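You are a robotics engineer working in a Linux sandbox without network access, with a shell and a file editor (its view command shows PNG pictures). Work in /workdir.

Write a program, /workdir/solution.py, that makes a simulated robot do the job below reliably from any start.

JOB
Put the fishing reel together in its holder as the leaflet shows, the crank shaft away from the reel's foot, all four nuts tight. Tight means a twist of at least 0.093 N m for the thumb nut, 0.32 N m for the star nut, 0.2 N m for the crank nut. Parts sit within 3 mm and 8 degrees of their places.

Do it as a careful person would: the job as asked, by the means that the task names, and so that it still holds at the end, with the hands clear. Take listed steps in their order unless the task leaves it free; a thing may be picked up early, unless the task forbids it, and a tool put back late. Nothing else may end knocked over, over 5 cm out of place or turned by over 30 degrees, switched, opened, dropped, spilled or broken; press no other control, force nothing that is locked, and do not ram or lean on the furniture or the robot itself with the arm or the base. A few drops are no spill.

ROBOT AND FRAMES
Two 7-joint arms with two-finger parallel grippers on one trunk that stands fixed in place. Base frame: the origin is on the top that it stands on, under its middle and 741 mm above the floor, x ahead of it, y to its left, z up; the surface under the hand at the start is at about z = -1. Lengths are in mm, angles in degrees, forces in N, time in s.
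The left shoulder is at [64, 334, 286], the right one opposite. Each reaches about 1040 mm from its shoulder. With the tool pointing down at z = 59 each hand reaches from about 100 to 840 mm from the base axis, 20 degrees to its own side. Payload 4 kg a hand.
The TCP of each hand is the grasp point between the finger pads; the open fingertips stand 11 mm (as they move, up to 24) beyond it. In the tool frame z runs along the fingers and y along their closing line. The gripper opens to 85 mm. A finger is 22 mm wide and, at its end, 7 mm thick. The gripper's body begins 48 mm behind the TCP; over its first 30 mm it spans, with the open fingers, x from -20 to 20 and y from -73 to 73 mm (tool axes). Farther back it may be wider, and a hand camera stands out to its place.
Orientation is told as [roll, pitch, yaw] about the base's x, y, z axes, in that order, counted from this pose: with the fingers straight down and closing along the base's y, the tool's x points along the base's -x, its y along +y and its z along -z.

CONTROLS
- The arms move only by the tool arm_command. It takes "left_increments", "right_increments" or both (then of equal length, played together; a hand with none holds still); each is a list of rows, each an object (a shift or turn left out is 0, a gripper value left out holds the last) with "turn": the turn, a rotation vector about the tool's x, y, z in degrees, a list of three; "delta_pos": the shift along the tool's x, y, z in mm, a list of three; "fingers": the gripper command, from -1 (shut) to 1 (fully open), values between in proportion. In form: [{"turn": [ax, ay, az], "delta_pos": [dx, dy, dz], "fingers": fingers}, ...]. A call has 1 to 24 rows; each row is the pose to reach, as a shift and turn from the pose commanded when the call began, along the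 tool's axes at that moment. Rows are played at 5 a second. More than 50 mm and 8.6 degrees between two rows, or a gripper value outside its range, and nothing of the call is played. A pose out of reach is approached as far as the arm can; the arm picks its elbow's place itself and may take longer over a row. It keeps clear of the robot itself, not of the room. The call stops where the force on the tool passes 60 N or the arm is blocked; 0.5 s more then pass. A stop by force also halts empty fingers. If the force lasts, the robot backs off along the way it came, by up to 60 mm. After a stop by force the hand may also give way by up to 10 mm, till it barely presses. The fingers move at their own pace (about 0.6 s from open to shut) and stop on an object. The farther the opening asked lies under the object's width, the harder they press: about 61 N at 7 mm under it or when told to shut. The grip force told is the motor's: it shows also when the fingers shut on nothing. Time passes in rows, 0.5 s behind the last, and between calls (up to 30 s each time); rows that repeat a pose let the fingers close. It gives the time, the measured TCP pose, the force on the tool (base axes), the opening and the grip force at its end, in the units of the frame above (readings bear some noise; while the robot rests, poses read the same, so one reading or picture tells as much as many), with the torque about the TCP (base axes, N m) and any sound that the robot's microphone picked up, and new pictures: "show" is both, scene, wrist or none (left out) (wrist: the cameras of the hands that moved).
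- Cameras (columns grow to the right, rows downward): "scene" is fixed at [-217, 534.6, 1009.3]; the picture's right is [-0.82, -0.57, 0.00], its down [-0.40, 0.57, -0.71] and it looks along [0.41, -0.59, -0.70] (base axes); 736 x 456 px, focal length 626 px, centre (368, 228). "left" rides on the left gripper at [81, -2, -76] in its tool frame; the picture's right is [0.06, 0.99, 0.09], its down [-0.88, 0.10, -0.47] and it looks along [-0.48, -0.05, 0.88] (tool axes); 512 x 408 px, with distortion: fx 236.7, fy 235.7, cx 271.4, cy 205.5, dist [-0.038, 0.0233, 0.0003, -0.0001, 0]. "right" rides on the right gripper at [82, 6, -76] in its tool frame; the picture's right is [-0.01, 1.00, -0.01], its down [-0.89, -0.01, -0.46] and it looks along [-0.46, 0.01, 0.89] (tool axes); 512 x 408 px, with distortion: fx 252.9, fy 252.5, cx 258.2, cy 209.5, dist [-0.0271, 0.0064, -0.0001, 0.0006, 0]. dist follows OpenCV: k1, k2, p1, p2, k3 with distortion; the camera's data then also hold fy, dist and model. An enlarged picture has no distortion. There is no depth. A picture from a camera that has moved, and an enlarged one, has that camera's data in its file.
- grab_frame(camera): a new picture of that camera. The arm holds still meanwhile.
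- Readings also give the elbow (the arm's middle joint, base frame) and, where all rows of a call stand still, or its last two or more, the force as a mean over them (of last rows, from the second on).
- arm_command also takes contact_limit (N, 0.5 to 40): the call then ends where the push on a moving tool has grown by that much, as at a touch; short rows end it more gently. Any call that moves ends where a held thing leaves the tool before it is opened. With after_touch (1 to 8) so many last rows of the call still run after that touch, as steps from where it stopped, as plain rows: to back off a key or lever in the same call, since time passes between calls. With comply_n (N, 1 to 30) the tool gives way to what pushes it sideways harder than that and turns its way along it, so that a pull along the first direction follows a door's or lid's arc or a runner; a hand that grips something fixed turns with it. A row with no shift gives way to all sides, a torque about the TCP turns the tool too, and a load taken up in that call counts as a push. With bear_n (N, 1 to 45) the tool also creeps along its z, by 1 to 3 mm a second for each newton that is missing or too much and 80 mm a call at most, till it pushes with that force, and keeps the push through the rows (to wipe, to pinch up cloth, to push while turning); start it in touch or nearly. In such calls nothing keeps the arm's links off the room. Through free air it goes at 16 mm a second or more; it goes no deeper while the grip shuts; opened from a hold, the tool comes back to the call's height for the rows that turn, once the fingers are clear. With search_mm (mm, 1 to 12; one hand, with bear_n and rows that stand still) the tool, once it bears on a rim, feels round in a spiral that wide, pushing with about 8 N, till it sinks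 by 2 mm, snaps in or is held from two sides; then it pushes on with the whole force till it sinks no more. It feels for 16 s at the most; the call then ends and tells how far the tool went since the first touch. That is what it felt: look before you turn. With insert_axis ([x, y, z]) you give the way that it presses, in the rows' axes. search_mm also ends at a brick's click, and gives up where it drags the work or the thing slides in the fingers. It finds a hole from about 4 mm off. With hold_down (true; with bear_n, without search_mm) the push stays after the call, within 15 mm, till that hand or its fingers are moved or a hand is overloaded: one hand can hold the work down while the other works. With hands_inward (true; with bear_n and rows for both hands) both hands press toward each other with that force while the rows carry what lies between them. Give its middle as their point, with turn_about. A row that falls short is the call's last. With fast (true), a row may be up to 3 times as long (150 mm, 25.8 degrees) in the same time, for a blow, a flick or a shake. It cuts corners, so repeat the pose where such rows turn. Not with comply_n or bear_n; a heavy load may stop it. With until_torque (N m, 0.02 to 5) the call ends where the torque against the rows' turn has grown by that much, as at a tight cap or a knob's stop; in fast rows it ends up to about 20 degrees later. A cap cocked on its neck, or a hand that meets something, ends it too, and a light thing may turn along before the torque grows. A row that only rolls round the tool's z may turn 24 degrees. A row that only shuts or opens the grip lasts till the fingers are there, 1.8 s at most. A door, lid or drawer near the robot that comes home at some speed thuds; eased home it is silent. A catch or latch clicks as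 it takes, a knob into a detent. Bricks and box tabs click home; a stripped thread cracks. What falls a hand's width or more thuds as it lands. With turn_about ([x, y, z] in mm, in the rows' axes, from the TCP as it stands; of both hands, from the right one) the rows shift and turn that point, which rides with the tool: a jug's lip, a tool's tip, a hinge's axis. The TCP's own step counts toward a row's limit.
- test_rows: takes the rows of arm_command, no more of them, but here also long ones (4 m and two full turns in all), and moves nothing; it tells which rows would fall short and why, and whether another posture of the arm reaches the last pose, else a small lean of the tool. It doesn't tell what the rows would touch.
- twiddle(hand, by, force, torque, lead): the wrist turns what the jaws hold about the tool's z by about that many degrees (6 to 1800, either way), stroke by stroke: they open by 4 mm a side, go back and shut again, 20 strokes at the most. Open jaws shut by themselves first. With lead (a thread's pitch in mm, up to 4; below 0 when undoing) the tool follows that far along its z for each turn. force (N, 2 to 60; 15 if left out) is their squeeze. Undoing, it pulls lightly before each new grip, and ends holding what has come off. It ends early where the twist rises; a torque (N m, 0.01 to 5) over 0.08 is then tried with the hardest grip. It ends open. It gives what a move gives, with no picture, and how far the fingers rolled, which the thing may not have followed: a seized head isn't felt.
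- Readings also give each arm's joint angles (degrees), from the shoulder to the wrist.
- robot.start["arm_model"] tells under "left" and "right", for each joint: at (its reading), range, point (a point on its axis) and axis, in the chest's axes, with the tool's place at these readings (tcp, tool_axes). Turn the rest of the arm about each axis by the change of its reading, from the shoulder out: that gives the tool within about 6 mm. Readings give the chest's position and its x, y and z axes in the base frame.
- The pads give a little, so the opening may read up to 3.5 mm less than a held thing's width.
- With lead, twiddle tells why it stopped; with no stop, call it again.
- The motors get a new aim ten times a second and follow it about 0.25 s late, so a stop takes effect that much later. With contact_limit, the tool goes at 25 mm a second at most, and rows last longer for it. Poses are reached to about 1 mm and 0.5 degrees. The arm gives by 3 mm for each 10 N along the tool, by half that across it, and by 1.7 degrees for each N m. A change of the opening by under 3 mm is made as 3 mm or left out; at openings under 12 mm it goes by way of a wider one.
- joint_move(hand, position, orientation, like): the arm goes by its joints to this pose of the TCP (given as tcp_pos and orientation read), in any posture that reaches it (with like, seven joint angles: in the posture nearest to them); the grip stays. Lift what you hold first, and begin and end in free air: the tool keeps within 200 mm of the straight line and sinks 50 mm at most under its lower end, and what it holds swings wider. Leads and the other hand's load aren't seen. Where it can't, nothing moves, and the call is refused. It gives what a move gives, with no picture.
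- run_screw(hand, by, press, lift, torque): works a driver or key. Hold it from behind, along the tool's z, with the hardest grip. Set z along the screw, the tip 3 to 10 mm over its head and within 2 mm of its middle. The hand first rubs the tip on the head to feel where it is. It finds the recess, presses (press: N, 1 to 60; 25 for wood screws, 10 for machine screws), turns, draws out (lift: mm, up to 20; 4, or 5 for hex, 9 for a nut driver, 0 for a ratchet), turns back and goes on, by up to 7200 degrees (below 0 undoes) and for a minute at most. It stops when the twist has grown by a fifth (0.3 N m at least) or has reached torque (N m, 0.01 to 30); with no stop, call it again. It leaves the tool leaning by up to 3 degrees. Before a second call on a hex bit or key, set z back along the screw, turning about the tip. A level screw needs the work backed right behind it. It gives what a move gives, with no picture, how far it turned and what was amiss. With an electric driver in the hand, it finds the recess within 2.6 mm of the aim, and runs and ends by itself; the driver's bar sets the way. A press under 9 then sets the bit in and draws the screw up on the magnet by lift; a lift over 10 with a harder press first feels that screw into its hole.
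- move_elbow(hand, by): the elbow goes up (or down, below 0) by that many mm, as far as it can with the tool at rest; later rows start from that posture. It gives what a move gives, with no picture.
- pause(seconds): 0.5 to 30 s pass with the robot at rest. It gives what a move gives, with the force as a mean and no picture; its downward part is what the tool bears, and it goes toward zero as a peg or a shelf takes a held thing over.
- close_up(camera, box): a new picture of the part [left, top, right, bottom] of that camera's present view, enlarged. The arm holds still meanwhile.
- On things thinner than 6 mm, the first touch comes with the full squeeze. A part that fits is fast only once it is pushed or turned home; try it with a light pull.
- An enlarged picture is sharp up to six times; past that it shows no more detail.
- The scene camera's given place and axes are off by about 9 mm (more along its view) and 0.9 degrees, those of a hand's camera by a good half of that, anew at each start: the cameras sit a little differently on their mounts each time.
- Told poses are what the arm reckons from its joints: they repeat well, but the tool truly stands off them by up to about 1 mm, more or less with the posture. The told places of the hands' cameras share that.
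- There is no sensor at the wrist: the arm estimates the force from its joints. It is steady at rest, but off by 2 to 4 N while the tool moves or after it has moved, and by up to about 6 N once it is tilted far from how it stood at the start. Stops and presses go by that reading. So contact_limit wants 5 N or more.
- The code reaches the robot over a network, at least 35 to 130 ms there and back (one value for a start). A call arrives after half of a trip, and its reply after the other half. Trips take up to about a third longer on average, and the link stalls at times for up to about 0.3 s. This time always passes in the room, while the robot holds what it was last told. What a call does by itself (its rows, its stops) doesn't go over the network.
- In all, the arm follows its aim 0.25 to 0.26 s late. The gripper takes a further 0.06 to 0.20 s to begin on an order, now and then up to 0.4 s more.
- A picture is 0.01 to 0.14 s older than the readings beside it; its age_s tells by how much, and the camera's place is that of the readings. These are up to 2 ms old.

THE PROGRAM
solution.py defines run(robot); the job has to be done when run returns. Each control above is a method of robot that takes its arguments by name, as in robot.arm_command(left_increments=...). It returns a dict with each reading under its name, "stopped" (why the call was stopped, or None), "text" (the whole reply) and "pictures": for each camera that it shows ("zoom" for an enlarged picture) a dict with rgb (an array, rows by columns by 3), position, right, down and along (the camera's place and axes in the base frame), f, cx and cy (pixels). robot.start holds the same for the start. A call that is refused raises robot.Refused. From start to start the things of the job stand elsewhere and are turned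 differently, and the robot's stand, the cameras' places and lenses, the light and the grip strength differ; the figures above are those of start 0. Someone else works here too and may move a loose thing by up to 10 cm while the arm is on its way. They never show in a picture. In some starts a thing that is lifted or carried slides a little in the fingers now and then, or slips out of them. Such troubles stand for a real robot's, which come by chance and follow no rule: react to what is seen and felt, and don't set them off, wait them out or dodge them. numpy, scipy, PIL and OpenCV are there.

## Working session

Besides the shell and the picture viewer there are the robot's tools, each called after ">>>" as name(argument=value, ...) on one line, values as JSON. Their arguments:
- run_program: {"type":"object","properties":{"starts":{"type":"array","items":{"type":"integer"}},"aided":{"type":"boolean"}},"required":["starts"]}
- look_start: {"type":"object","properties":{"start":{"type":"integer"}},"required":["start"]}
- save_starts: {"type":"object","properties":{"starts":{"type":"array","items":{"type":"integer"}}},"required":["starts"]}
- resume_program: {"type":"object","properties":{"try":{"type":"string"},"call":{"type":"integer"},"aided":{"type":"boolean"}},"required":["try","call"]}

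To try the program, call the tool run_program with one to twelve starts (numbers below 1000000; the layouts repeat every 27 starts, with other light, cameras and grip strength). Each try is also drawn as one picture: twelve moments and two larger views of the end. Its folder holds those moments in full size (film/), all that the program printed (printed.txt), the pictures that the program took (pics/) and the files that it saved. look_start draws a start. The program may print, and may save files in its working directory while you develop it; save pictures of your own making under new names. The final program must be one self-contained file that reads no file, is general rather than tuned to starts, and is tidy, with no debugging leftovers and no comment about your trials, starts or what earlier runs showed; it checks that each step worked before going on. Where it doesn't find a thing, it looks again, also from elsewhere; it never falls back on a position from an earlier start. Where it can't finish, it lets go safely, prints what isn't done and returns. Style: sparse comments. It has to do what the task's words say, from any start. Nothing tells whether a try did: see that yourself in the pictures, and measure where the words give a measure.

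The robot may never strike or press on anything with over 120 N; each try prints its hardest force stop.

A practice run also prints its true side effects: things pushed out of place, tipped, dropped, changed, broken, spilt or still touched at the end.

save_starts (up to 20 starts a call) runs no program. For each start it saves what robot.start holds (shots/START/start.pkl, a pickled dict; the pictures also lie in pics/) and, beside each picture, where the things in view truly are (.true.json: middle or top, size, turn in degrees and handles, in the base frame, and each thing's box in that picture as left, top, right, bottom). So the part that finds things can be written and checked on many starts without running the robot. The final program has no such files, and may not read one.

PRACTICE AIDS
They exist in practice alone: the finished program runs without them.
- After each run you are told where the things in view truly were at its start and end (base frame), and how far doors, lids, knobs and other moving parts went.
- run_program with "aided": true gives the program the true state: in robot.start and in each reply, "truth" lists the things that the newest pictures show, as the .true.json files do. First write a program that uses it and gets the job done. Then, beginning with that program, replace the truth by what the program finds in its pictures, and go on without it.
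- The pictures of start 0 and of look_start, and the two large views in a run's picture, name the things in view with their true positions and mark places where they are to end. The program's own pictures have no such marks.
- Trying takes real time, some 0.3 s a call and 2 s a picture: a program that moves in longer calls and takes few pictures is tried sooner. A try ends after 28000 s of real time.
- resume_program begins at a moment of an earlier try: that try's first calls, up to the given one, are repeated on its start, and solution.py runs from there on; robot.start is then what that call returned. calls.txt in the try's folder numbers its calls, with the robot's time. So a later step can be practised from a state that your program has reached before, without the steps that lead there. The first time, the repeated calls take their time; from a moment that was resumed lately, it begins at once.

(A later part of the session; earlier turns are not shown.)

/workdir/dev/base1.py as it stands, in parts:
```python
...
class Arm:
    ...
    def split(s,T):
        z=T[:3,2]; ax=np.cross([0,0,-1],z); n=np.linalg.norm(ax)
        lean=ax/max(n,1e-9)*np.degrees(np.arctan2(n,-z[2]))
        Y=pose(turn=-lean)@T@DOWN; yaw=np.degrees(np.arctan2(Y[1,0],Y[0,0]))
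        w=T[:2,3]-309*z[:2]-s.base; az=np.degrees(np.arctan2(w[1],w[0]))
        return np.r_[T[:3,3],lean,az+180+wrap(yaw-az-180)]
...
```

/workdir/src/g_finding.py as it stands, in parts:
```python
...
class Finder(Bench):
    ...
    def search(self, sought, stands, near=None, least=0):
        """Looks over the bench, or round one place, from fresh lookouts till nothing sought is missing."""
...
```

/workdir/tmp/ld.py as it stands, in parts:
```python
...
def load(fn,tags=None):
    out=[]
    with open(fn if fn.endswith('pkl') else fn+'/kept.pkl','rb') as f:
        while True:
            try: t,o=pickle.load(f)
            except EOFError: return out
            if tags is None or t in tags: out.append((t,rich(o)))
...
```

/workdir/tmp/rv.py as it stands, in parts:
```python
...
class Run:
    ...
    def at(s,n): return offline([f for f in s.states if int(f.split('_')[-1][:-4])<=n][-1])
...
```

```bash
cd /workdir; grep -h close_up runs/051_start222/calls.txt | head -3; for d in runs/0{30,31,32,33,36,39,44,51}_*; do grep "studied" $d/log.txt 2>/dev/null | sed "s|^|$(basename $d) |" ; done | cut -c1-130 | grep -v -- "-> [0-9.]* 0\(\.0[0-9]*\)\? " | head -150; du -sh runs; df -h /workdir | tail -1
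```

```text
4 1.6 s close_up
5 1.7 s close_up
6 1.9 s close_up
030_start136 [325 408]   studied pillar 0.05 0.67 -> 0.14 0.63 [357.03  39.08  16.92] | true [ 1.  -0.1  0.1] yaw 0 tilt 0
030_start136 [377 484]   studied spool 21.18 0.61 -> 21.6 0.58 [ 161.49 -124.24   31.2 ] | true [ 0.5  0.2 -1.2] yaw -0 tilt 22
030_start136 [431 576]   studied spool 0.13 0.63 -> 0.17 0.61 [455.23 -19.6   31.41] | true [ 0.8 -0.4  0.6] yaw 0 tilt 0
030_start136 [479 652]   studied spool 21.48 0.58 -> 21.52 0.61 [432.65 -15.65  30.38] | true [-0.7  0.7 -0.4] yaw 0 tilt 21
030_start136 [528 728]   studied spool 21.28 0.6 -> 21.41 0.59 [462.37 -14.23  30.86] | true [ 2.6  0.2 -0.9] yaw 0 tilt 22
030_start136 [700 993]   studied large gear 0.02 0.62 -> 0.03 0.61 [243.18  29.78   2.61] | true [ 0.8  0.2 -0.6] yaw -5 tilt 0
030_start136 [818 1141]   studied gear cover 0.24 0.7 -> 0.48 0.61 [ 589.15 -357.95   10.2 ] | true [ 0.8 -0.1  0.8] yaw 0 tilt 0
030_start136 [868 1201]   studied thumb nut 0.07 0.43 -> 0.15 0.49 [372.61   7.18   4.37] | true [ 1.4 -0.2 -0.4] yaw -0 tilt 0
030_start139 [257 326]   studied pillar 90.01 0.54 -> 90.1 0.59 [ 419.07 -199.58   -3.28] | true [-1.1 -0.4  0.3] yaw 0 tilt 90
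030_start139 [408 539]   studied pillar 89.98 0.49 -> 90.0 0.54 [ 175.09 -136.53   -2.88] | true [-1.1 -0.5 -0.1] yaw 0 tilt 90
030_start139 [783 1096]   studied thumb nut 0.01 0.65 -> 0.09 0.59 [251.3  -81.08  -1.32] | true [-1.3 -0.9 -0.7] yaw 0 tilt 0
030_start139 [943 1380]   studied thumb nut 0.0 0.63 -> 0.11 0.6 [308.13  59.68  -1.34] | true [-1.1 -0.7 -0.7] yaw 0 tilt 180
030_start139 [1421 2113]   studied crank nut 19.29 0.46 -> 89.94 0.45 [192.97  96.     1.34] | true [-1.  -1.  -0.3] yaw -0 tilt 9
030_start70 [985 1425]   studied star nut 0.02 0.54 -> 0.15 0.6 [ 130.44 -511.95   -3.41] | true [ 0.6 -0.   0.4] yaw -0 tilt 0
030_start70 [1232 1835]   studied crank nut 17.01 0.47 -> 89.92 0.49 [ 296.44 -157.65    1.21] | true [ 0.6 -0.4 -0.2] yaw -0 tilt
030_start70 [1810 2400]   studied crank nut 42.84 0.29 -> 22.18 0.15 [ 317.23 -313.    106.85] | true [ 378.8 -216.  -107.8] yaw -
030_start70 [2034 2611]   studied crank nut 43.41 0.38 -> 0.1 0.21 [ 317.57 -309.39   96.04] | true [ 378.4 -219.6  -97. ] yaw 0 t
030_start70 [2253 2816]   studied crank nut 43.78 0.35 -> 21.74 0.16 [ 317.56 -314.38  111.34] | true [ 378.4 -214.6 -112.3] yaw 0
030_start75 [624 779]   studied drag collar 0.04 0.62 -> 0.16 0.55 [ 409.6  -281.95    9.55] | true [-0.6 -0.1 -0.5] yaw 0 tilt 0
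030_start75 [869 1179]   studied thumb nut 0.03 0.5 -> 0.09 0.54 [298.39 403.61   7.09] | true [-0.4  0.4 -0.1] yaw 0 tilt 0
030_start75 [1149 1648]   studied crank nut 8.23 0.44 -> 0.14 0.5 [394.51 282.7    8.61] | true [-0.5  0.3 -0.6] yaw -0 tilt 0
030_start76 [331 485]   studied pillar 0.03 0.64 -> 0.57 0.62 [ 237.82 -128.51   17.78] | true [0.2 0.5 0.2] yaw -0 tilt 0
030_start76 [449 708]   studied pillar 90.01 0.59 -> 90.06 0.56 [357.33 -37.94   3.48] | true [ 0.7 -1.1  0.5] yaw 0 tilt 90
030_start76 [592 967]   studied pillar 90.05 0.58 -> 90.06 0.58 [303.78  14.     3.71] | true [0.2 0.  0.3] yaw -0 tilt 90
030_start76 [679 1126]   studied pillar 89.99 0.56 -> 89.9 0.54 [345.99 -35.82   3.86] | true [ 0.  -0.2  0.1] yaw 0 tilt 90
030_start76 [755 1248]   studied pillar 90.04 0.53 -> 89.97 0.48 [340.19 -40.1    3.92] | true [-0.2  0.1  0.1] yaw 0 tilt 90
030_start79 [450 497]   studied small gear 0.02 0.57 -> 0.12 0.61 [366.34  97.94   0.76] | true [-0.3  0.1  0.2] yaw -10 tilt 0
030_start86 [280 331]   studied pillar 90.08 0.61 -> 89.93 0.59 [479.68 -12.03  -0.45] | true [0.3 0.  0.5] yaw 0 tilt 90
031_start105 [475 602]   studied spool 0.33 0.61 -> 0.23 0.61 [138.72 172.48  30.13] | true [ 0.3 -0.5 -0.1] yaw 0 tilt 0
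031_start84 [902 1198]   studied star nut 179.83 0.55 -> 0.42 0.53 [ 501.96 -121.16    0.62] | true [ 0.  -0.8  1.4] yaw 0 tilt 18
031_start91 [512 631]   studied drag collar 0.06 0.48 -> 0.12 0.51 [ 351.02 -727.53    8.13] | true [1.  0.5 0.9] yaw 0 tilt 0
031_start97 [874 1213]   studied thumb nut 0.04 0.44 -> 0.09 0.52 [ 536.36 -291.57   -1.52] | true [-0.4 -0.4 -0.5] yaw 0 tilt 0
032_start108 [382 485]   studied spool 90.33 0.6 -> 89.85 0.47 [ 443.45 -230.45   26.78] | true [0.6 0.4 0.2] yaw -0 tilt 90
032_start108 [455 612]   studied spool 21.65 0.66 -> 21.7 0.61 [ 136.26 -141.75   32.04] | true [-0.3 -0.2 -0. ] yaw -0 tilt 22
032_start108 [511 708]   studied spool 0.05 0.62 -> 0.13 0.62 [ 137.26 -143.9    33.7 ] | true [-0.3 -0.1  0.3] yaw 0 tilt 0
032_start108 [678 946]   studied large gear 0.13 0.55 -> 0.08 0.6 [ 457.88 -367.11    3.09] | true [ 0.1  1.1 -0.1] yaw -4 tilt 0
032_start114 [812 1017]   studied thumb nut 90.04 0.38 -> 90.11 0.39 [ 279.19 -109.35    5.32] | true [ 0.8 -0.6 -0.3] yaw -0 tilt
032_start114 [916 1140]   studied thumb nut 0.08 0.49 -> 0.19 0.6 [ 515.77 -140.67    2.88] | true [ 0.2 -0.3  0.1] yaw -0 tilt 18
032_start114 [1223 1620]   studied crank 91.58 0.44 -> 91.23 0.39 [ 244.09 -346.03    4.85] | true [-0.1 -1.   0.2] yaw 0 tilt 91
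032_start116 [372 454]   studied spool 0.12 0.61 -> 0.07 0.62 [568.34 178.95  29.2 ] | true [ 0.7  0.  -0.2] yaw -0 tilt 0
032_start117 [869 1246]   studied star nut 0.04 0.56 -> 179.9 0.61 [485.74  -2.91  -1.35] | true [ 1.3  1.9 -0.7] yaw -1 tilt 180
032_start117 [923 1331]   studied star nut 0.0 0.52 -> 179.87 0.61 [ 492.82 -224.89   -0.57] | true [ 1.2  1.9 -1.4] yaw 0 tilt 18
032_start117 [986 1435]   studied star nut 0.16 0.5 -> 179.83 0.59 [ 498.73 -227.64   -0.04] | true [ 0.3  1.6 -2. ] yaw -0 tilt 1
032_start117 [1038 1522]   studied star nut 0.22 0.59 -> 179.78 0.59 [ 498.62 -227.89   -0.38] | true [ 0.4  1.9 -1.6] yaw -0 tilt
032_start117 [1120 1645]   studied star nut 0.08 0.52 -> 179.85 0.59 [ 552.16 -303.86   -0.89] | true [ 0.8  0.9 -1.1] yaw -0 tilt
032_start117 [1176 1730]   studied star nut 0.08 0.56 -> 0.34 0.53 [ 554.54 -307.27   -2.01] | true [1.5 1.3 0. ] yaw 0 tilt 180
032_start125 [356 411]   studied spool 21.3 0.66 -> 21.43 0.58 [ 103.25 -186.07   32.82] | true [-1.2 -0.9  0.2] yaw -0 tilt 22
032_start125 [419 511]   studied spool 0.12 0.64 -> 0.25 0.62 [173.65 -65.61  34.55] | true [-0.7  0.6  0.4] yaw -0 tilt 0
032_start125 [736 923]   studied thumb nut 0.04 0.5 -> 0.26 0.58 [ 164.52 -202.07    6.3 ] | true [-0.5  0.1  0.7] yaw -0 tilt 0
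032_start126 [489 593]   studied large gear 0.04 0.63 -> 0.07 0.6 [ 134.77 -122.74    0.09] | true [ 0.2 -0.3  0.9] yaw -4 tilt 0
032_start126 [562 696]   studied large gear 0.1 0.61 -> 0.05 0.6 [ 158.91 -109.05   -0.29] | true [ 0.1 -0.9  1.3] yaw -4 tilt 0
032_start126 [612 773]   studied large gear 0.01 0.66 -> 0.15 0.61 [  70.33 -102.93    0.96] | true [ 0.7 -1.1  0. ] yaw -4 tilt 0
032_start126 [760 965]   studied gear cover 0.08 0.66 -> 0.29 0.66 [184.9   46.17   9.11] | true [ 0.1 -0.2  0.9] yaw -0 tilt 0
032_start126 [844 1075]   studied thumb nut 0.03 0.58 -> 0.24 0.52 [489.59 308.8    2.83] | true [0.4 0.2 0.2] yaw -0 tilt 0
032_start126 [1410 1905]   studied crank nut 0.02 0.59 -> 0.03 0.54 [134.74 -65.5    4.19] | true [ 0.3 -0.5  0.8] yaw 0 tilt 0
032_start126 [1443 1963]   studied crank nut 26.48 0.54 -> 0.24 0.57 [134.23 -65.61   3.51] | true [ 0.8 -0.4  1.5] yaw 0 tilt 0
032_start126 [1494 2035]   studied crank nut 179.99 0.55 -> 179.89 0.54 [365.25  78.26   3.89] | true [-0.3 -0.3  1.1] yaw -0 tilt
032_start126 [1570 2153]   studied crank nut 89.98 0.52 -> 89.8 0.47 [369.    -7.76   6.19] | true [ 0.  -0.2 -0.2] yaw -0 tilt 90
032_start128 [585 691]   studied drag collar 109.12 0.58 -> 109.28 0.52 [127.59 132.01   5.17] | true [ 0.4 -0.  -0.2] yaw 0 tilt 
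032_start128 [659 793]   studied drag collar 109.18 0.7 -> 109.23 0.57 [256.59 225.29   4.75] | true [0.4 0.7 0.2] yaw -0 tilt 110
032_start128 [724 882]   studied drag collar 109.12 0.6 -> 109.38 0.5 [217.13 165.52   4.43] | true [-0.1 -0.5  0.6] yaw 0 tilt 11
032_start128 [792 987]   studied drag collar 109.22 0.65 -> 109.14 0.58 [461.17 222.75   4.77] | true [-0.2  0.2  0.2] yaw -0 tilt
032_start128 [846 1069]   studied drag collar 0.08 0.56 -> 0.1 0.61 [481.86 227.41   4.14] | true [ 0.1 -0.4 -0.1] yaw 0 tilt 0
033_start163 [277 354]   studied star nut 0.14 0.55 -> 0.2 0.57 [ 357.67 -244.03    3.12] | true [ 0.3 -1.  -0.1] yaw -0 tilt 180
033_start163 [409 530]   studied spool 21.23 0.59 -> 21.99 0.57 [ 176.29 -112.95   29.93] | true [ 0.7 -1.   0.1] yaw 0 tilt 22
033_start163 [462 614]   studied spool 0.35 0.56 -> 0.27 0.59 [ 154.53 -137.49   31.74] | true [ 0.5 -0.5  0.3] yaw 0 tilt 0
033_start163 [653 897]   studied large gear 0.03 0.51 -> 0.15 0.48 [347.35 127.11   1.57] | true [ 0.6 -0.1  0.4] yaw -4 tilt 0
033_start163 [777 1058]   studied thumb nut 0.09 0.43 -> 0.08 0.42 [373.31   7.91   4.22] | true [ 0.7  0.1 -0.2] yaw 0 tilt 0
033_start163 [1060 1548]   studied star nut 0.06 0.58 -> 179.93 0.56 [ 253.78 -256.86    3.73] | true [ 0.2 -0.1 -0.7] yaw 0 tilt 
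033_start163 [1125 1650]   studied star nut 0.03 0.54 -> 0.1 0.58 [436.68   7.51   2.74] | true [ 0.3 -0.5  0.3] yaw 0 tilt 0
033_start166 [279 357]   studied star nut 0.07 0.52 -> 0.21 0.59 [ 468.63 -340.48   -2.41] | true [-0.6  0.5 -0.6] yaw 0 tilt 180
033_start166 [292 377]   studied pillar 89.97 0.55 -> 90.2 0.62 [ 419.53 -201.12   -3.8 ] | true [-0.5  1.1  0.8] yaw -0 tilt 90
033_start166 [443 583]   studied pillar 90.02 0.55 -> 89.83 0.57 [ 468.7  -158.28   -2.77] | true [ 0.3  0.3 -0.2] yaw -0 tilt 90
033_start166 [705 961]   studied large gear 0.02 0.63 -> 0.13 0.61 [ 352.7  -431.77   -4.4 ] | true [0.3 0.8 0.4] yaw -4 tilt 0
033_start166 [1185 1721]   studied star nut 0.05 0.6 -> 0.05 0.6 [ 473.31 -229.52   -2.57] | true [-0.3  0.5 -0.4] yaw -0 tilt 0
033_start167 [302 356]   studied star nut 179.89 0.58 -> 179.64 0.54 [ 259.17 -512.39   -0.04] | true [-0.2 -0.6  0. ] yaw -1 tilt
033_start167 [363 451]   studied star nut 0.16 0.58 -> 0.09 0.62 [ 382.82 -589.48    0.64] | true [-0.8 -0.5 -0.6] yaw -0 tilt 180
033_start167 [383 489]   studied pillar 89.93 0.69 -> 89.86 0.65 [481.91 -12.13  -0.46] | true [-0.9  0.1  0.5] yaw -0 tilt 90
033_start167 [618 841]   studied pillar 89.96 0.55 -> 89.99 0.57 [  84.17 -174.65    0.7 ] | true [-0.2 -0.3 -0.7] yaw 0 tilt 90
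033_start167 [1311 1936]   studied star nut 0.09 0.56 -> 0.14 0.62 [ 367.21 -609.73    0.39] | true [-0.2 -0.3 -0.4] yaw -0 tilt 0
033_start169 [290 360]   studied star nut 179.9 0.59 -> 179.91 0.61 [338.74  17.26  -3.98] | true [0.3 0.7 1. ] yaw -0 tilt 0
033_start169 [375 504]   studied star nut 0.08 0.6 -> 0.13 0.61 [338.61 102.59  -4.13] | true [ 20.4 -25.6  19.1] yaw -4 tilt 105
033_start169 [763 1014]   studied small gear 90.0 0.4 -> 90.03 0.31 [ 139.8  -225.61   -3.93] | true [  7.2 -95.4   0.9] yaw -3 ti
033_start169 [1236 1393]   studied small gear 92.2 0.34 -> 90.06 0.11 [435.09 -57.89  12.21] | true [-288.1 -263.1  -15.2] yaw -9 
033_start169 [1386 1513]   studied small gear 89.91 0.47 -> 89.94 0.49 [ 139.99 -225.7    -3.4 ] | true [  7.  -95.3   0.4] yaw -4
033_start169 [1467 1616]   studied small gear 89.94 0.42 -> 90.01 0.36 [ 138.28 -104.33   -3.29] | true [   8.7 -216.7    0.3] yaw
033_start169 [1756 2015]   studied gear cover 0.18 0.67 -> 0.16 0.63 [ 134.08 -495.07    3.99] | true [ 63.9 -19.9   0. ] yaw 1 ti
033_start169 [2207 2756]   studied star nut 179.98 0.58 -> 179.68 0.61 [240.73 -40.83  -3.39] | true [ 0.3 -0.2  0.4] yaw -0 tilt 
033_start169 [2289 2894]   studied star nut 0.07 0.6 -> 0.01 0.61 [347.97 108.85  -4.  ] | true [1.  0.2 1. ] yaw 0 tilt 0
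033_start169 [2338 2958]   studied star nut 0.06 0.56 -> 0.26 0.61 [351.87  30.09  -4.31] | true [ 1.1 -0.1  1.3] yaw -0 tilt 0
033_start169 [2549 3299]   studied crank 91.37 0.46 -> 91.79 0.5 [183.13  -2.64  -1.24] | true [0.9 0.6 0.2] yaw -0 tilt 91
033_start169 [2611 3389]   studied crank 91.14 0.52 -> 91.39 0.5 [182.22   9.89  -1.35] | true [0.8 0.1 0.3] yaw 0 tilt 91
033_start173 [272 322]   studied star nut 179.91 0.54 -> 179.76 0.56 [ 915.15 -354.26    4.58] | true [ 0.9 -0.7  0.4] yaw -0 tilt
033_start173 [333 413]   studied star nut 179.92 0.54 -> 179.84 0.6 [ 630.23 -294.5     4.93] | true [ 0.8 -0.5  0.1] yaw -0 tilt 
033_start173 [386 484]   studied star nut 179.98 0.57 -> 179.87 0.6 [ 669.38 -493.36    5.14] | true [ 0.6  0.4 -0.1] yaw -0 tilt 
033_start173 [448 572]   studied star nut 0.02 0.6 -> 0.13 0.6 [ 649.4  -430.17    5.21] | true [ 0.6  0.2 -0.2] yaw -0 tilt 180
033_start173 [502 640]   studied pillar 89.96 0.57 -> 89.97 0.62 [454.41 -90.36   5.3 ] | true [ 0.6 -0.6 -0.3] yaw -0 tilt 90
033_start173 [588 770]   studied pillar 89.97 0.62 -> 89.9 0.64 [454.56 -90.61   5.23] | true [ 0.4 -0.4 -0.2] yaw -0 tilt 90
033_start173 [599 800]   studied pillar 89.9 0.64 -> 89.9 0.62 [454.32 -90.52   5.18] | true [ 0.7 -0.5 -0.2] yaw -0 tilt 90
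033_start173 [610 827]   studied pillar 89.9 0.62 -> 90.02 0.64 [454.45 -90.58   5.22] | true [ 0.6 -0.4 -0.2] yaw -0 tilt 90
033_start173 [623 857]   studied pillar 90.02 0.64 -> 90.15 0.63 [454.52 -90.59   4.81] | true [ 0.5 -0.4  0.2] yaw -0 tilt 90
033_start173 [634 887]   studied pillar 90.15 0.63 -> 90.09 0.63 [454.56 -90.61   4.7 ] | true [ 0.4 -0.4  0.3] yaw -0 tilt 90
033_start173 [645 918]   studied pillar 90.09 0.63 -> 89.89 0.61 [454.28 -90.69   5.  ] | true [ 0.7 -0.3 -0. ] yaw -0 tilt 90
033_start173 [658 948]   studied pillar 89.89 0.61 -> 90.05 0.65 [453.97 -90.62   4.88] | true [ 1.  -0.4  0.1] yaw -0 tilt 90
033_start177 [349 382]   studied star nut 0.05 0.57 -> 0.15 0.6 [ 415.56 -532.08    3.16] | true [1.4 0.1 0.8] yaw 0 tilt 180
033_start177 [460 527]   studied pillar 0.37 0.56 -> 0.16 0.61 [ 459.81 -321.34   31.06] | true [1.2 0.3 0.9] yaw 0 tilt 0
033_start177 [874 1069]   studied drag collar 109.18 0.33 -> 0.13 0.17 [ 458.65 -323.5     6.67] | true [-207.6  383.5    1.3] yaw
033_start177 [946 1132]   studied drag collar 145.19 0.42 -> 109.18 0.63 [250.43  59.91   6.69] | true [0.6 0.1 1.3] yaw -0 tilt 1
033_start177 [1004 1225]   studied drag collar 0.07 0.51 -> 0.22 0.58 [ 240.48 -147.4     6.68] | true [0.5 0.4 0.3] yaw -0 tilt 0
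033_start177 [1240 1567]   studied thumb nut 0.05 0.55 -> 0.07 0.6 [ 456.92 -319.77    4.35] | true [1.1 0.8 0.6] yaw -0 tilt 0
033_start177 [1303 1654]   studied thumb nut 0.02 0.51 -> 0.12 0.48 [ 461.39 -326.65    3.54] | true [ 0.6 -0.3  1.5] yaw -0 tilt 
033_start177 [1487 1942]   studied star nut 0.04 0.58 -> 0.39 0.59 [ 414.64 -531.17    3.21] | true [1.4 0.2 0.8] yaw -0 tilt 0
033_start183 [355 481]   studied star nut 179.97 0.6 -> 179.85 0.61 [493.59  26.25   5.33] | true [-0.6  0.7  0.7] yaw -0 tilt 0
033_start183 [419 572]   studied star nut 179.96 0.57 -> 179.92 0.61 [492.78 267.18   5.65] | true [ 0.2 -1.2  0.4] yaw -0 tilt 0
033_start183 [478 656]   studied star nut 179.93 0.59 -> 179.68 0.61 [493.45  26.19   5.46] | true [-0.4  0.8  0.5] yaw 0 tilt 0
033_start183 [525 727]   studied star nut 179.92 0.57 -> 179.94 0.61 [353.03   7.52   5.43] | true [-0.   0.5  0.6] yaw -0 tilt 0
033_start183 [578 804]   studied star nut 179.91 0.55 -> 179.72 0.6 [ 353.42 -113.34    5.29] | true [0.6 0.3 0.7] yaw -0 tilt 0
033_start183 [639 896]   studied star nut 0.11 0.55 -> 179.87 0.57 [172.82 -72.99   5.83] | true [-0.8 -0.   0.2] yaw -0 tilt 0
033_start183 [708 1019]   studied star nut 179.91 0.57 -> 179.54 0.42 [ 111.69 -153.19    4.7 ] | true [0.3 0.2 1.3] yaw 0 tilt 0
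033_start185 [291 373]   studied star nut 179.95 0.6 -> 179.67 0.54 [438.42 190.82  -2.04] | true [ 0.6  0.2 -1. ] yaw 0 tilt 0
033_start185 [350 471]   studied star nut 0.02 0.57 -> 0.13 0.56 [453.19 212.55  -2.02] | true [ 0.8  0.4 -1. ] yaw -0 tilt 180
033_start185 [363 489]   studied pillar 90.02 0.53 -> 90.01 0.58 [250.32 201.7   -1.65] | true [-0.3 -0.7 -1.3] yaw -0 tilt 90
033_start185 [503 686]   studied pillar 89.97 0.49 -> 90.02 0.55 [288.26 256.18  -1.83] | true [-0.3 -0.2 -1.2] yaw -0 tilt 90
033_start185 [771 1070]   studied large gear 0.02 0.64 -> 0.06 0.53 [214.17 178.75  -3.56] | true [-0.2  0.3 -0.4] yaw -4 tilt 0
033_start185 [846 1181]   studied drag collar 0.05 0.6 -> 0.24 0.64 [205.94 265.51   1.78] | true [ 0.1  0.5 -0.8] yaw -0 tilt 0
033_start185 [1270 1885]   studied star nut 0.04 0.6 -> 0.16 0.55 [450.16 211.6   -2.5 ] | true [ 0.8 -0.6 -0.5] yaw 0 tilt 0
033_start187 [343 401]   studied star nut 179.9 0.55 -> 179.88 0.59 [ 458.13 -260.04   -0.35] | true [0.9 0.  1.3] yaw 0 tilt 0
033_start187 [433 543]   studied star nut 179.77 0.44 -> 179.77 0.59 [ 530.77 -285.24   -1.07] | true [1.2 0.2 2.1] yaw 0 tilt 0
033_start187 [484 614]   studied star nut 0.08 0.52 -> 179.88 0.59 [ 538.35 -179.91   -0.96] | true [0.6 0.9 2. ] yaw -0 tilt 0
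033_start187 [545 712]   studied star nut 0.03 0.58 -> 0.16 0.59 [ 553.62 -236.97   -0.81] | true [-14.6  17.   19.8] yaw -21 tilt
033_start187 [766 994]   studied small gear 0.01 0.54 -> 0.02 0.59 [366.87  97.43  -0.72] | true [-0.9  0.6  1.7] yaw -10 tilt 0
033_start187 [1212 1679]   studied star nut 0.06 0.56 -> 0.33 0.56 [ 466.88 -222.4    -0.29] | true [0.1 0.4 1.3] yaw -1 tilt 0
033_start188 [310 376]   studied star nut 179.88 0.51 -> 179.78 0.53 [341.62  -6.63  -1.07] | true [ 0.4 -0.4  0.1] yaw 0 tilt 0
033_start188 [363 448]   studied star nut 179.92 0.57 -> 179.91 0.58 [ 163.01 -105.01   -1.39] | true [-0.   0.   0.4] yaw 0 tilt 
033_start188 [420 529]   studied star nut 179.95 0.59 -> 179.84 0.54 [183.07 -25.42  -0.98] | true [-0.1 -0.6 -0. ] yaw 0 tilt 0
033_start188 [469 600]   studied star nut 179.81 0.58 -> 179.82 0.59 [ 162.55 -105.77   -1.22] | true [ 0.4 -0.2  0.2] yaw 0 tilt 
033_start188 [529 688]   studied star nut 0.24 0.57 -> 179.86 0.53 [197.98 -33.88  -0.84] | true [ 0.  -0.1 -0.2] yaw 0 tilt 0
033_start188 [584 770]   studied star nut 179.92 0.54 -> 179.95 0.52 [ 162.33 -106.5    -1.49] | true [-0.3 -0.5  0.5] yaw -0 tilt
033_start188 [638 853]   studied star nut 179.95 0.55 -> 179.78 0.58 [182.43 -24.32  -1.27] | true [-0.4 -0.7  0.3] yaw -0 tilt 0
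033_start188 [698 939]   studied star nut 179.93 0.61 -> 179.83 0.61 [ 161.99 -105.97   -1.3 ] | true [ 0.  -0.   0.3] yaw 0 tilt 
036_start189 [452 543]   studied small gear 0.03 0.55 -> 0.08 0.57 [ 387.57 -398.1     4.51] 
036_start189 [634 783]   studied gear cover 0.25 0.66 -> 0.16 0.64 [ 146.96 -102.5    12.25] 
036_start190 [340 413]   studied spool 21.35 0.56 -> 21.68 0.62 [ 162.87 -124.1    30.21] 
036_start190 [393 484]   studied spool 0.13 0.61 -> 0.14 0.61 [ 175.57 -180.34   31.65] 
036_start191 [419 514]   studied spool 21.09 0.6 -> 21.84 0.53 [297.11 245.86  24.14] 
036_start192 [564 734]   studied gear cover 0.04 0.69 -> 0.15 0.66 [ 395.91 -255.12    9.53] 
036_start192 [669 859]   studied gear cover 5.68 0.42 -> 0.13 0.19 [369.11 -43.43 104.13] 
036_start193 [228 270]   studied pillar 90.0 0.55 -> 89.96 0.6 [ 417.81 -199.93   -3.01] 
036_start193 [381 484]   studied pillar 90.0 0.51 -> 89.86 0.53 [154.03 -97.3   -2.45] 
036_start194 [246 278]   studied pillar 89.99 0.61 -> 89.89 0.68 [482.18 -14.45  -0.06] 
16G	runs
/dev/vda        252G   18G   64G  22% /
```

```bash
cd /workdir; ls runs/051_start222/pics | head -8; cat $(ls runs/051_start222/pics/*zoom.json | head -1); echo; for d in runs/0{22,23,25,26,27,30,31,32,33,36,39,44,51}_*; do grep -E "studied (thumb nut|small gear|crank nut|large gear)" $d/log.txt 2>/dev/null | sed "s|^|$(basename $d) |" ; done | grep -E -- "-> (8[5-9]|9[0-4])" | cut -c1-150; sed -n 1,250p src/e_arm.py | grep -n "def look" -A16;  grep -n "def look" -A12 src/f_bench.py
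```

```text
000_left.json
000_left.png
000_right.json
000_right.png
000_scene.json
000_scene.png
001_left.json
001_left.png
{"position": [286.5, -68.5, 470.6], "right": [-0.0774, 0.9958, -0.0491], "down": [0.9263, 0.09, 0.3659], "along": [0.3687, -0.0172, -0.9293], "f": 244.2, "cx": 259.8, "cy": 204.8, "age_s": 0.022}
026_start37 [532 630]   studied small gear 89.85 0.3 -> 90.03 0.04 [ 302.84 -206.44   20.02] | true [  78.2 -157.6  -14. ] yaw 1 tilt 90
026_start37 [686 758]   studied small gear 90.08 0.32 -> 89.98 0.34 [ 381.02 -363.37    4.07] | true [-0.  -0.6  1.9] yaw 0 tilt 90
026_start37 [983 1002]   studied small gear 45.67 0.35 -> 90.01 0.06 [ 302.3  -205.94   23.02] | true [  78.7 -158.1  -17. ] yaw 1 tilt 90
026_start37 [1125 1120]   studied small gear 101.15 0.35 -> 90.03 0.36 [ 381.25 -363.85    5.56] | true [-0.2 -0.1  0.4] yaw -1 tilt 90
026_start37 [1212 1205]   studied small gear 117.4 0.39 -> 90.02 0.04 [ 409.83 -139.16    5.49] | true [-120.8   15.2    0.5] yaw -8 tilt 90
026_start37 [1255 1252]   studied small gear 90.16 0.3 -> 90.01 0.0 [ 317.18 -274.14   21.85] | true [-28.2 150.1 -15.8] yaw -6 tilt 90
026_start37 [1405 1383]   studied small gear 89.95 0.41 -> 90.01 0.12 [ 289.43 -122.89    6.48] | true [-0.4 -1.1 -0.5] yaw -3 tilt 90
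026_start37 [1565 1511]   studied small gear 86.76 0.37 -> 89.94 0.02 [378.95  -2.63  20.69] | true [ -90.  -121.4  -14.7] yaw -11 tilt 90
026_start37 [1712 1637]   studied small gear 89.99 0.37 -> 89.97 0.19 [426.62   6.19  21.52] | true [-137.6 -130.2  -15.5] yaw 13 tilt 90
026_start37 [1869 1764]   studied small gear 89.92 0.37 -> 90.06 0.39 [ 289.87 -124.      4.89] | true [-0.9  0.   1.1] yaw -0 tilt 90
026_start39 [1163 1559]   studied thumb nut 90.01 0.27 -> 90.09 0.12 [307.32 297.39  14.62] | true [ 114.7 -115.4   -0.6] yaw 0 tilt 180
026_start39 [1786 2569]   studied crank nut 72.68 0.29 -> 89.99 0.13 [436.47 137.65  -0.9 ] | true [-3671.5 -2785.6  -738.1] yaw -0 tilt 90
026_start39 [2095 2860]   studied crank nut 89.98 0.28 -> 89.99 0.13 [616.51  49.7   -1.55] | true [-3851.5 -2697.7  -737.5] yaw -0 tilt 90
026_start39 [2648 3411]   studied crank nut 90.01 0.32 -> 90.13 0.17 [ 105.33 -375.94   -2.21] | true [-3340.3 -2272.1  -736.8] yaw 0 tilt 90
026_start42 [5128 5821]   studied crank nut 0.04 0.49 -> 90.14 0.05 [ 328.22 -331.63  108.  ] | true [-232.2  -43.4 -100. ] yaw -0 tilt 120
026_start63 [989 1390]   studied thumb nut 90.0 0.51 -> 89.87 0.42 [559.41 -67.41   1.22] | true [ 0.6  0.4 -0.2] yaw 0 tilt 90
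030_start139 [1421 2113]   studied crank nut 19.29 0.46 -> 89.94 0.45 [192.97  96.     1.34] | true [-1.  -1.  -0.3] yaw -0 tilt 90
030_start70 [1232 1835]   studied crank nut 17.01 0.47 -> 89.92 0.49 [ 296.44 -157.65    1.21] | true [ 0.6 -0.4 -0.2] yaw -0 tilt 90
032_start114 [812 1017]   studied thumb nut 90.04 0.38 -> 90.11 0.39 [ 279.19 -109.35    5.32] | true [ 0.8 -0.6 -0.3] yaw -0 tilt 90
032_start126 [1570 2153]   studied crank nut 89.98 0.52 -> 89.8 0.47 [369.    -7.76   6.19] | true [ 0.  -0.2 -0.2] yaw -0 tilt 90
033_start169 [763 1014]   studied small gear 90.0 0.4 -> 90.03 0.31 [ 139.8  -225.61   -3.93] | true [  7.2 -95.4   0.9] yaw -3 tilt 0
033_start169 [1236 1393]   studied small gear 92.2 0.34 -> 90.06 0.11 [435.09 -57.89  12.21] | true [-288.1 -263.1  -15.2] yaw -9 tilt 0
033_start169 [1386 1513]   studied small gear 89.91 0.47 -> 89.94 0.49 [ 139.99 -225.7    -3.4 ] | true [  7.  -95.3   0.4] yaw -4 tilt 0
033_start169 [1467 1616]   studied small gear 89.94 0.42 -> 90.01 0.36 [ 138.28 -104.33   -3.29] | true [   8.7 -216.7    0.3] yaw 5 tilt 0
039_start203 [849 1139]   studied thumb nut 90.07 0.43 -> 90.08 0.34 [ 168.5  -115.04   -0.5 ] 
039_start203 [892 1181]   studied thumb nut 89.98 0.37 -> 90.09 0.36 [ 168.64 -114.83    0.18] 
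051_start220 [1547 2219]   studied crank nut 29.38 0.43 -> 89.97 0.49 [ 470.53 -194.7     1.67] 
051_start222 [839 1091]   studied thumb nut 90.01 0.33 -> 89.91 0.36 [337.24 -93.19   4.73] 
051_start222 [955 1210]   studied thumb nut 90.07 0.36 -> 89.86 0.26 [190.69 -72.53   4.13] 
051_start222 [1328 1550]   studied thumb nut 89.97 0.41 -> 90.0 0.1 [ 598.64 -713.9     4.88] 
051_start222 [1455 1662]   studied thumb nut 90.02 0.48 -> 89.96 0.19 [189.54 -73.08   3.45] 
051_start222 [1585 1774]   studied thumb nut 90.07 0.49 -> 89.97 0.18 [189.84 -72.96   3.42] 
051_start222 [1736 1910]   studied thumb nut 89.99 0.33 -> 90.0 0.17 [ 597.31 -717.51   12.81] 
051_start222 [1865 2017]   studied thumb nut 90.08 0.46 -> 90.15 0.4 [190.5  -72.56   4.08] 
051_start222 [2113 2238]   studied thumb nut 89.98 0.34 -> 89.94 0.19 [ 596.64 -717.47   13.55] 
051_start222 [2188 2302]   studied thumb nut 89.97 0.44 -> 89.97 0.08 [ 599.3  -713.75    3.84] 
051_start222 [2483 2550]   studied thumb nut 76.78 0.41 -> 90.03 0.06 [ 421.27 -281.43   20.39] 
051_start222 [3196 3132]   studied thumb nut 89.98 0.36 -> 89.96 0.19 [ 597.27 -717.94   12.21] 
051_start222 [3252 3181]   studied thumb nut 76.79 0.44 -> 89.85 0.07 [ 419.78 -287.26   19.67] 
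248:    def look(self, point, radius):
249-        depth = max(apply(inv(self.camera(self.T)), point)[2], 20)
250-        return self.enlarge(*self.pixels(self.T, point), self.lens["f"] * radius / depth)
45:    def look(self, arm, point, radius, without=()):
46-        view = arm.look(point, radius)
47-        view.screens += self.bodies(without) + self.other(arm).links()
48-        return view
49-
50-    def route(self, arm, goal, width):
51-        """A way to the goal that keeps well clear of everything, and the share of clearance that it lacks.
52-        A part is carried low over the bench for as much of the way as there is room."""
53-        a, b = arm.coordinates(arm.aim), arm.coordinates(goal)
54-        bodies = self.obstacles() + self.other(arm).links()
55-        bodies += [Body(OVER_REEL, self.frame @ up(self.reel_top))] if self.reel else []
56-        ends = [arm.balls([arm.aim], arm.width, arm.load), arm.balls([goal], width, arm.load)]
57-        wanted = np.minimum(gaps(np.vstack(ends), bodies) - 2, 20)
```

```bash
cd /workdir/tmp; cat > ly.py <<'EOF'
from rv import *
CASES=[('026_start37',686,'small gear',(381,-364)),('026_start37',1125,'small gear',(381,-364)),('026_start37',1405,'small gear',(289,-124)),('026_start37',1869,'small gear',(289,-124)),
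('033_start169',763,'small gear',(140,-225.6)),('033_start169',1386,'small gear',(140,-225.6)),('033_start169',1467,'small gear',(138.3,-104.3)),
('026_start63',989,'thumb nut',(559.4,-67.4)),('032_start114',812,'thumb nut',(279.2,-109.4)),('039_start203',849,'thumb nut',(168.5,-115)),('039_start203',892,'thumb nut',(168.5,-115)),
('051_start222',839,'thumb nut',(337.2,-93.2)),('051_start222',955,'thumb nut',(190.5,-72.6)),('051_start222',1455,'thumb nut',(190.5,-72.6)),('051_start222',1585,'thumb nut',(190.5,-72.6)),('051_start222',1865,'thumb nut',(190.5,-72.6)),
('030_start139',1421,'crank nut',(193,96)),('030_start70',1232,'crank nut',(296.4,-157.7)),('032_start126',1570,'crank nut',(369,-7.8)),('051_start220',1547,'crank nut',(470.5,-194.7))]
def study_views(run,n):
    R=Run(run); b=R.at(n)
    ns=[c for c in R.calls if c<=n][-3:]
    out=[]
    for c in ns:
        j=json.load(open(R.files[c][:-3]+'json'))
        prev=[l for l in open(R.d+'/calls.txt') if int(l.split()[0])<c][-1]
        # arm: whichever is nearer / from log
        name=None
        for l in R.lines:
            if l.startswith('[') and int(l[1:].split()[0])<=c and re.search(r' (travel|send|route) ',l):
                m=re.search(r' (left|right) ',l); name=m[1] if m else name
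        out.append((c,name,j['position']))
    return R,b,out
if __name__=='__main__':
    for run,n,k,p in CASES[:3]+CASES[12:14]:
        R,b,out=study_views(run,n); print(run,n,out)
        print('\n'.join(l[:150] for l in R.lines if l.startswith('[') and n-14<int(l[1:].split()[0])<=n))
EOF
python3 ly.py; sed -n 225,250p ../src/e_arm.py; cat ../dev/devlog.py | head -80
```

```text
026_start37 686 [(675, None, [345.6, -432.3, 307.1]), (680, None, [293.5, -175.0, 306.1]), (686, None, [543.2, -247.4, 306.7])]
[677 747]       hop right 31.6 2.4 1.23 0.81
[682 753]       hop right 18.9 1.7 0.7 0.9
[683 755]       hop right 6.3 1.2 0.4 0.46
[686 758]    poses [0.03 0.   0.  ] [89.98  0.34  2.45]
[686 758]   studied small gear 90.08 0.32 -> 89.98 0.34 [ 381.02 -363.37    4.07] | true [-0.  -0.6  1.9] yaw 0 tilt 90
[686 758]   stand right [  0.   360.   369.29   0.     0.    -0.     0.  ] 143 ['small gear']
026_start37 1125 [(1115, None, [417.5, -543.7, 306.9]), (1120, None, [279.6, -322.6, 306.3]), (1125, None, [503.3, -327.2, 307.0])]
[1112 1104]       hop right 12.7 1.5 2.5 0.61
[1117 1110]       hop right 29.0 2.2 6.06 0.5
[1122 1117]       hop right 60.9 3.9 1.07 0.61
[1125 1120]    poses [0.05 0.   0.  ] [90.03  0.36  2.56]
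[1125 1120]   studied small gear 101.15 0.35 -> 90.03 0.36 [ 381.25 -363.85    5.56] | true [-0.2 -0.1  0.4] yaw -1 tilt 90
[1125 1120]  plan right small gear [ 381.25 -363.85    5.56] slant 90.03 spin 82.78 tilt 79.69 later -90.03 open 20 cost 34.01 relay
026_start37 1405 [(1390, None, [218.7, -55.7, 305.0]), (1393, None, [448.5, -69.2, 305.6]), (1405, None, [337.7, -361.7, 306.9])]
[1395 1368]       hop left 20.6 1.8 0.8 0.87
[1396 1370]       hop left 24.2 1.9 0.6 0.45
[1397 1372]       hop left 14.4 1.6 0.46 0.7
[1401 1379]       hop right 57.8 3.5 0.12 0.53
[1402 1380]       hop right 20.5 1.8 0.5 0.56
[1405 1383]    poses [0.07 0.02 0.18] [90.01  0.12  0.83]
[1405 1383]   studied small gear 89.95 0.41 -> 90.01 0.12 [ 289.43 -122.89    6.48] | true [-0.4 -1.1 -0.5] yaw -3 tilt 90
[1405 1383]   stand right [ 20.   360.   369.29  -0.     0.     0.     0.  ] 145 ['small gear']
051_start222 955 [(945, None, [65.0, -157.9, 307.3]), (950, None, [277.3, -55.0, 306.1]), (955, None, [92.0, 115.1, 306.5])]
[947 1200]       hop left 73.0 4.5 0.3 0.48
[952 1208]       hop left 69.7 4.3 5.2 0.57
[955 1210]    poses [0.09 0.17 1.2 ] [89.86  0.26  1.72]
[955 1210]   studied thumb nut 90.07 0.36 -> 89.86 0.26 [190.69 -72.53   4.13] 
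[955 1210]   stand left [ -80.    220.    365.57    0.     -0.      0.   -100.  ] 38 ['thumb nut']
051_start222 1455 [(1445, None, [269.3, -47.7, 303.3]), (1450, None, [15.4, -115.8, 303.2]), (1455, None, [284.7, -336.1, 303.5])]
[1442 1642]       hop right 12.6 1.4 0.6 0.33
[1447 1647]       hop right 9.1 1.7 15.6 0.93
[1452 1660]       hop right 178.2 9.7 2.64 0.77
[1455 1662]    poses [0.1  0.14 0.96] [89.96  0.19  1.29]
[1455 1662]   studied thumb nut 90.02 0.48 -> 89.96 0.19 [189.54 -73.08   3.45] 
[1455 1662]   TROUBLE no thumb nut was found
[1455 1662] STEP 10 thumb nut
[1455 1662]   stand right [ 40.   360.   365.57  -0.    -0.     0.   100.  ] 146 ['thumb nut']
        self.aim = self.T

    def grip(self, width):
        self.play(2 * [self.aim], width)

    def camera(self, T):
        return T @ self.mount @ self.correction

    def pixels(self, T, points):
        local = apply(inv(self.camera(T)), points)
        return [self.lens["cx"], self.lens["cy"]] + self.lens["f"] * local[..., :2] / np.maximum(local[..., 2:], 20)

    def enlarge(self, u=0, v=0, half=np.inf):
        rows, columns = self.lens["rgb"].shape[:2]
        half = int(np.clip(half, rows / 12, rows / 2))
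        wide = int(half * columns / rows)
        u, v = int(np.clip(u, wide, columns - wide)), int(np.clip(v, half, rows - half))
        reply = self.robot.close_up(camera=self.name, box=[u - wide, v - half, u + wide, v + half])
        view = View(reply["pictures"]["zoom"], self.correction, self.grey)
        view.arm, view.tool = self, view.told @ inv(self.mount)
        view.screens.append(Body(finger_shape(self.width), view.tool))
        return view

    def look(self, point, radius):
        depth = max(apply(inv(self.camera(self.T)), point)[2], 20)
        return self.enlarge(*self.pixels(self.T, point), self.lens["f"] * radius / depth)
import pickle, time, os
np.set_printoptions(precision=2, suppress=True, linewidth=200)
_LOG = open('log.txt', 'w'); _STATE = {'t': 0, 'n': 0}
def log(*a): print('[%d %.0f]' % (_STATE['n'], _STATE['t']), *[round(float(v), 2) if isinstance(v, float) else v for v in a], file=_LOG, flush=True)
def six(T): return np.r_[T[:3, 3], turn_of(T)]
def note_reply(arm, reply):
    _STATE['t'] = reply['t']
    extra = [l for l in reply['text'].split('\n') if not l.startswith(('t:', 'left_', 'right_', 'chest', 'left joints', 'right joints'))]
    _STATE[arm.name] = arm
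    if extra or reply['stopped']: log('    >', ' | '.join(extra).replace('the force on the tool changed by as much as was asked; the commanded pose now lies on the row\'s line, as far along as the tool got', 'TOUCH')[:300])
class Counted:
    def __init__(s, r): s.r = r; s.start = r.start; s.Refused = r.Refused; watch(r.start, True)
    def __getattr__(s, k):
        def f(**a):
            r = getattr(s.r, k)(**a); _STATE['n'] += 1
            if r.get('truth'): watch(r)
            if _STATE['t'] > CAP: raise Capped()
            return r
        return f
def snap(tag, view, items):
    k = 1.5
    im = cv2.resize((255 * (view.rgb / 255.) ** .8).astype('u1'), None, fx=k, fy=k, interpolation=cv2.INTER_CUBIC)
    for (shape, T), col in zip(items, [(255, 0, 0), (0, 255, 0), (255, 0, 255), (0, 255, 255)] * 9):
        for u, v in visible_edges(view, shape, T, 7)[1]:
            cv2.circle(im, (int(((u + .5) * k - .5) * 16), int(((v + .5) * k - .5) * 16)), 16, col, -1, cv2.LINE_AA, 4)
    os.makedirs('snaps', exist_ok=True)
    cv2.imwrite('snaps/%04d_%s.jpg' % (_STATE['n'], tag.replace(' ', '_')), im[::-1, ::-1, ::-1])

def plain(o):
    if isinstance(o, View): return dict(_='view', rgb=o.rgb, f=o.f, centre=o.centre, told=o.told, T=o.T, cast=o.grey, tool=getattr(o, 'tool', None), screens=plain(o.screens))
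    if isinstance(o, Thing): return dict(_='thing', name=o.kind.name, T=o.T)
    if isinstance(o, Body): return dict(_='body', T=o.T, shape={k: v for k, v in vars(o.shape).items() if k in ('tubes', 'blocks', 'corners')})
    if isinstance(o, dict): return {k: plain(v) for k, v in o.items()}
    if isinstance(o, (list, tuple)): return [plain(v) for v in o]
    return o
KEEP = False
def keep(tag, o):
    if KEEP: pickle.dump((tag, plain(o)), open('kept.pkl', 'ab'))

def checkpoint(b, todo):
    pickle.dump(plain(dict(frame=b.frame, table=b.table, holder=b.holder, leaflet=b.leaflet, reel=b.reel, loose=b.loose, scores=[t.score for t in b.loose], cartons=b.cartons, left=len(todo),
        arms=[dict(correction=a.correction, grey=a.grey, mount=a.mount, shoulder=a.shoulder, T=a.T, lens={k: a.lens[k] for k in ('f', 'cx', 'cy')}) for a in b.arms])), open('state_%d.pkl' % _STATE['n'], 'wb'))

_SEEN = []
_NAMES = {'pillar': 'spacer pillar', 'spool': 'line spool', 'crank': 'double crank', 'block': 'spool block'}
def watch(r, quiet=False):
    truth = r.get('truth') or []
    _STATE['truth'] = truth = truth['things'] if isinstance(truth, dict) else truth
    hands = [a.T[:3, 3] for a in (_STATE.get('left'), _STATE.get('right')) if a is not None and getattr(a, 'load', None)]
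    for t in truth:
        if 'centre' not in t: continue
        c = np.array(t['centre'])
        if not any(n == t['name'] and norm(c - p) < 4 for n, p in _SEEN) and not any(norm(c - h) < 45 for h in hands):
            if not quiet: log('      TRUE', t['name'], c, 'yaw', t.get('yaw'), 'tilt', t.get('tilt'), 'was', [p.tolist() for n, p in _SEEN if n == t['name'] and norm(c - p) < 110][-2:])
            _SEEN.append((t['name'], c))
def truly(kind, T):
    m = apply(T, kind.middle + (np.array([0, 5, 0]) if kind is FRAME else 0))
    c = [t for t in _STATE.get('truth', []) if t['name'] == _NAMES.get(kind.name, kind.name)]
    if not c: return ''
    t = min(c, key=lambda t: norm(t['centre'] - m))
    return '| true %s yaw %.0f tilt %s' % ((t['centre'] - m).round(1), wrap(t['yaw'] - bearing(T[:, 0]), kind.period or 1e-3), t['tilt'])

def finish():
    import resource
    log('END', time.process_time(), 'rss', resource.getrusage(resource.RUSAGE_SELF).ru_maxrss // 1024)

CAP = 5000
class Capped(BaseException): pass
_run = run
def run(robot):
    try: _run(robot)
    except Capped: print('CAPPED'); finish()
```

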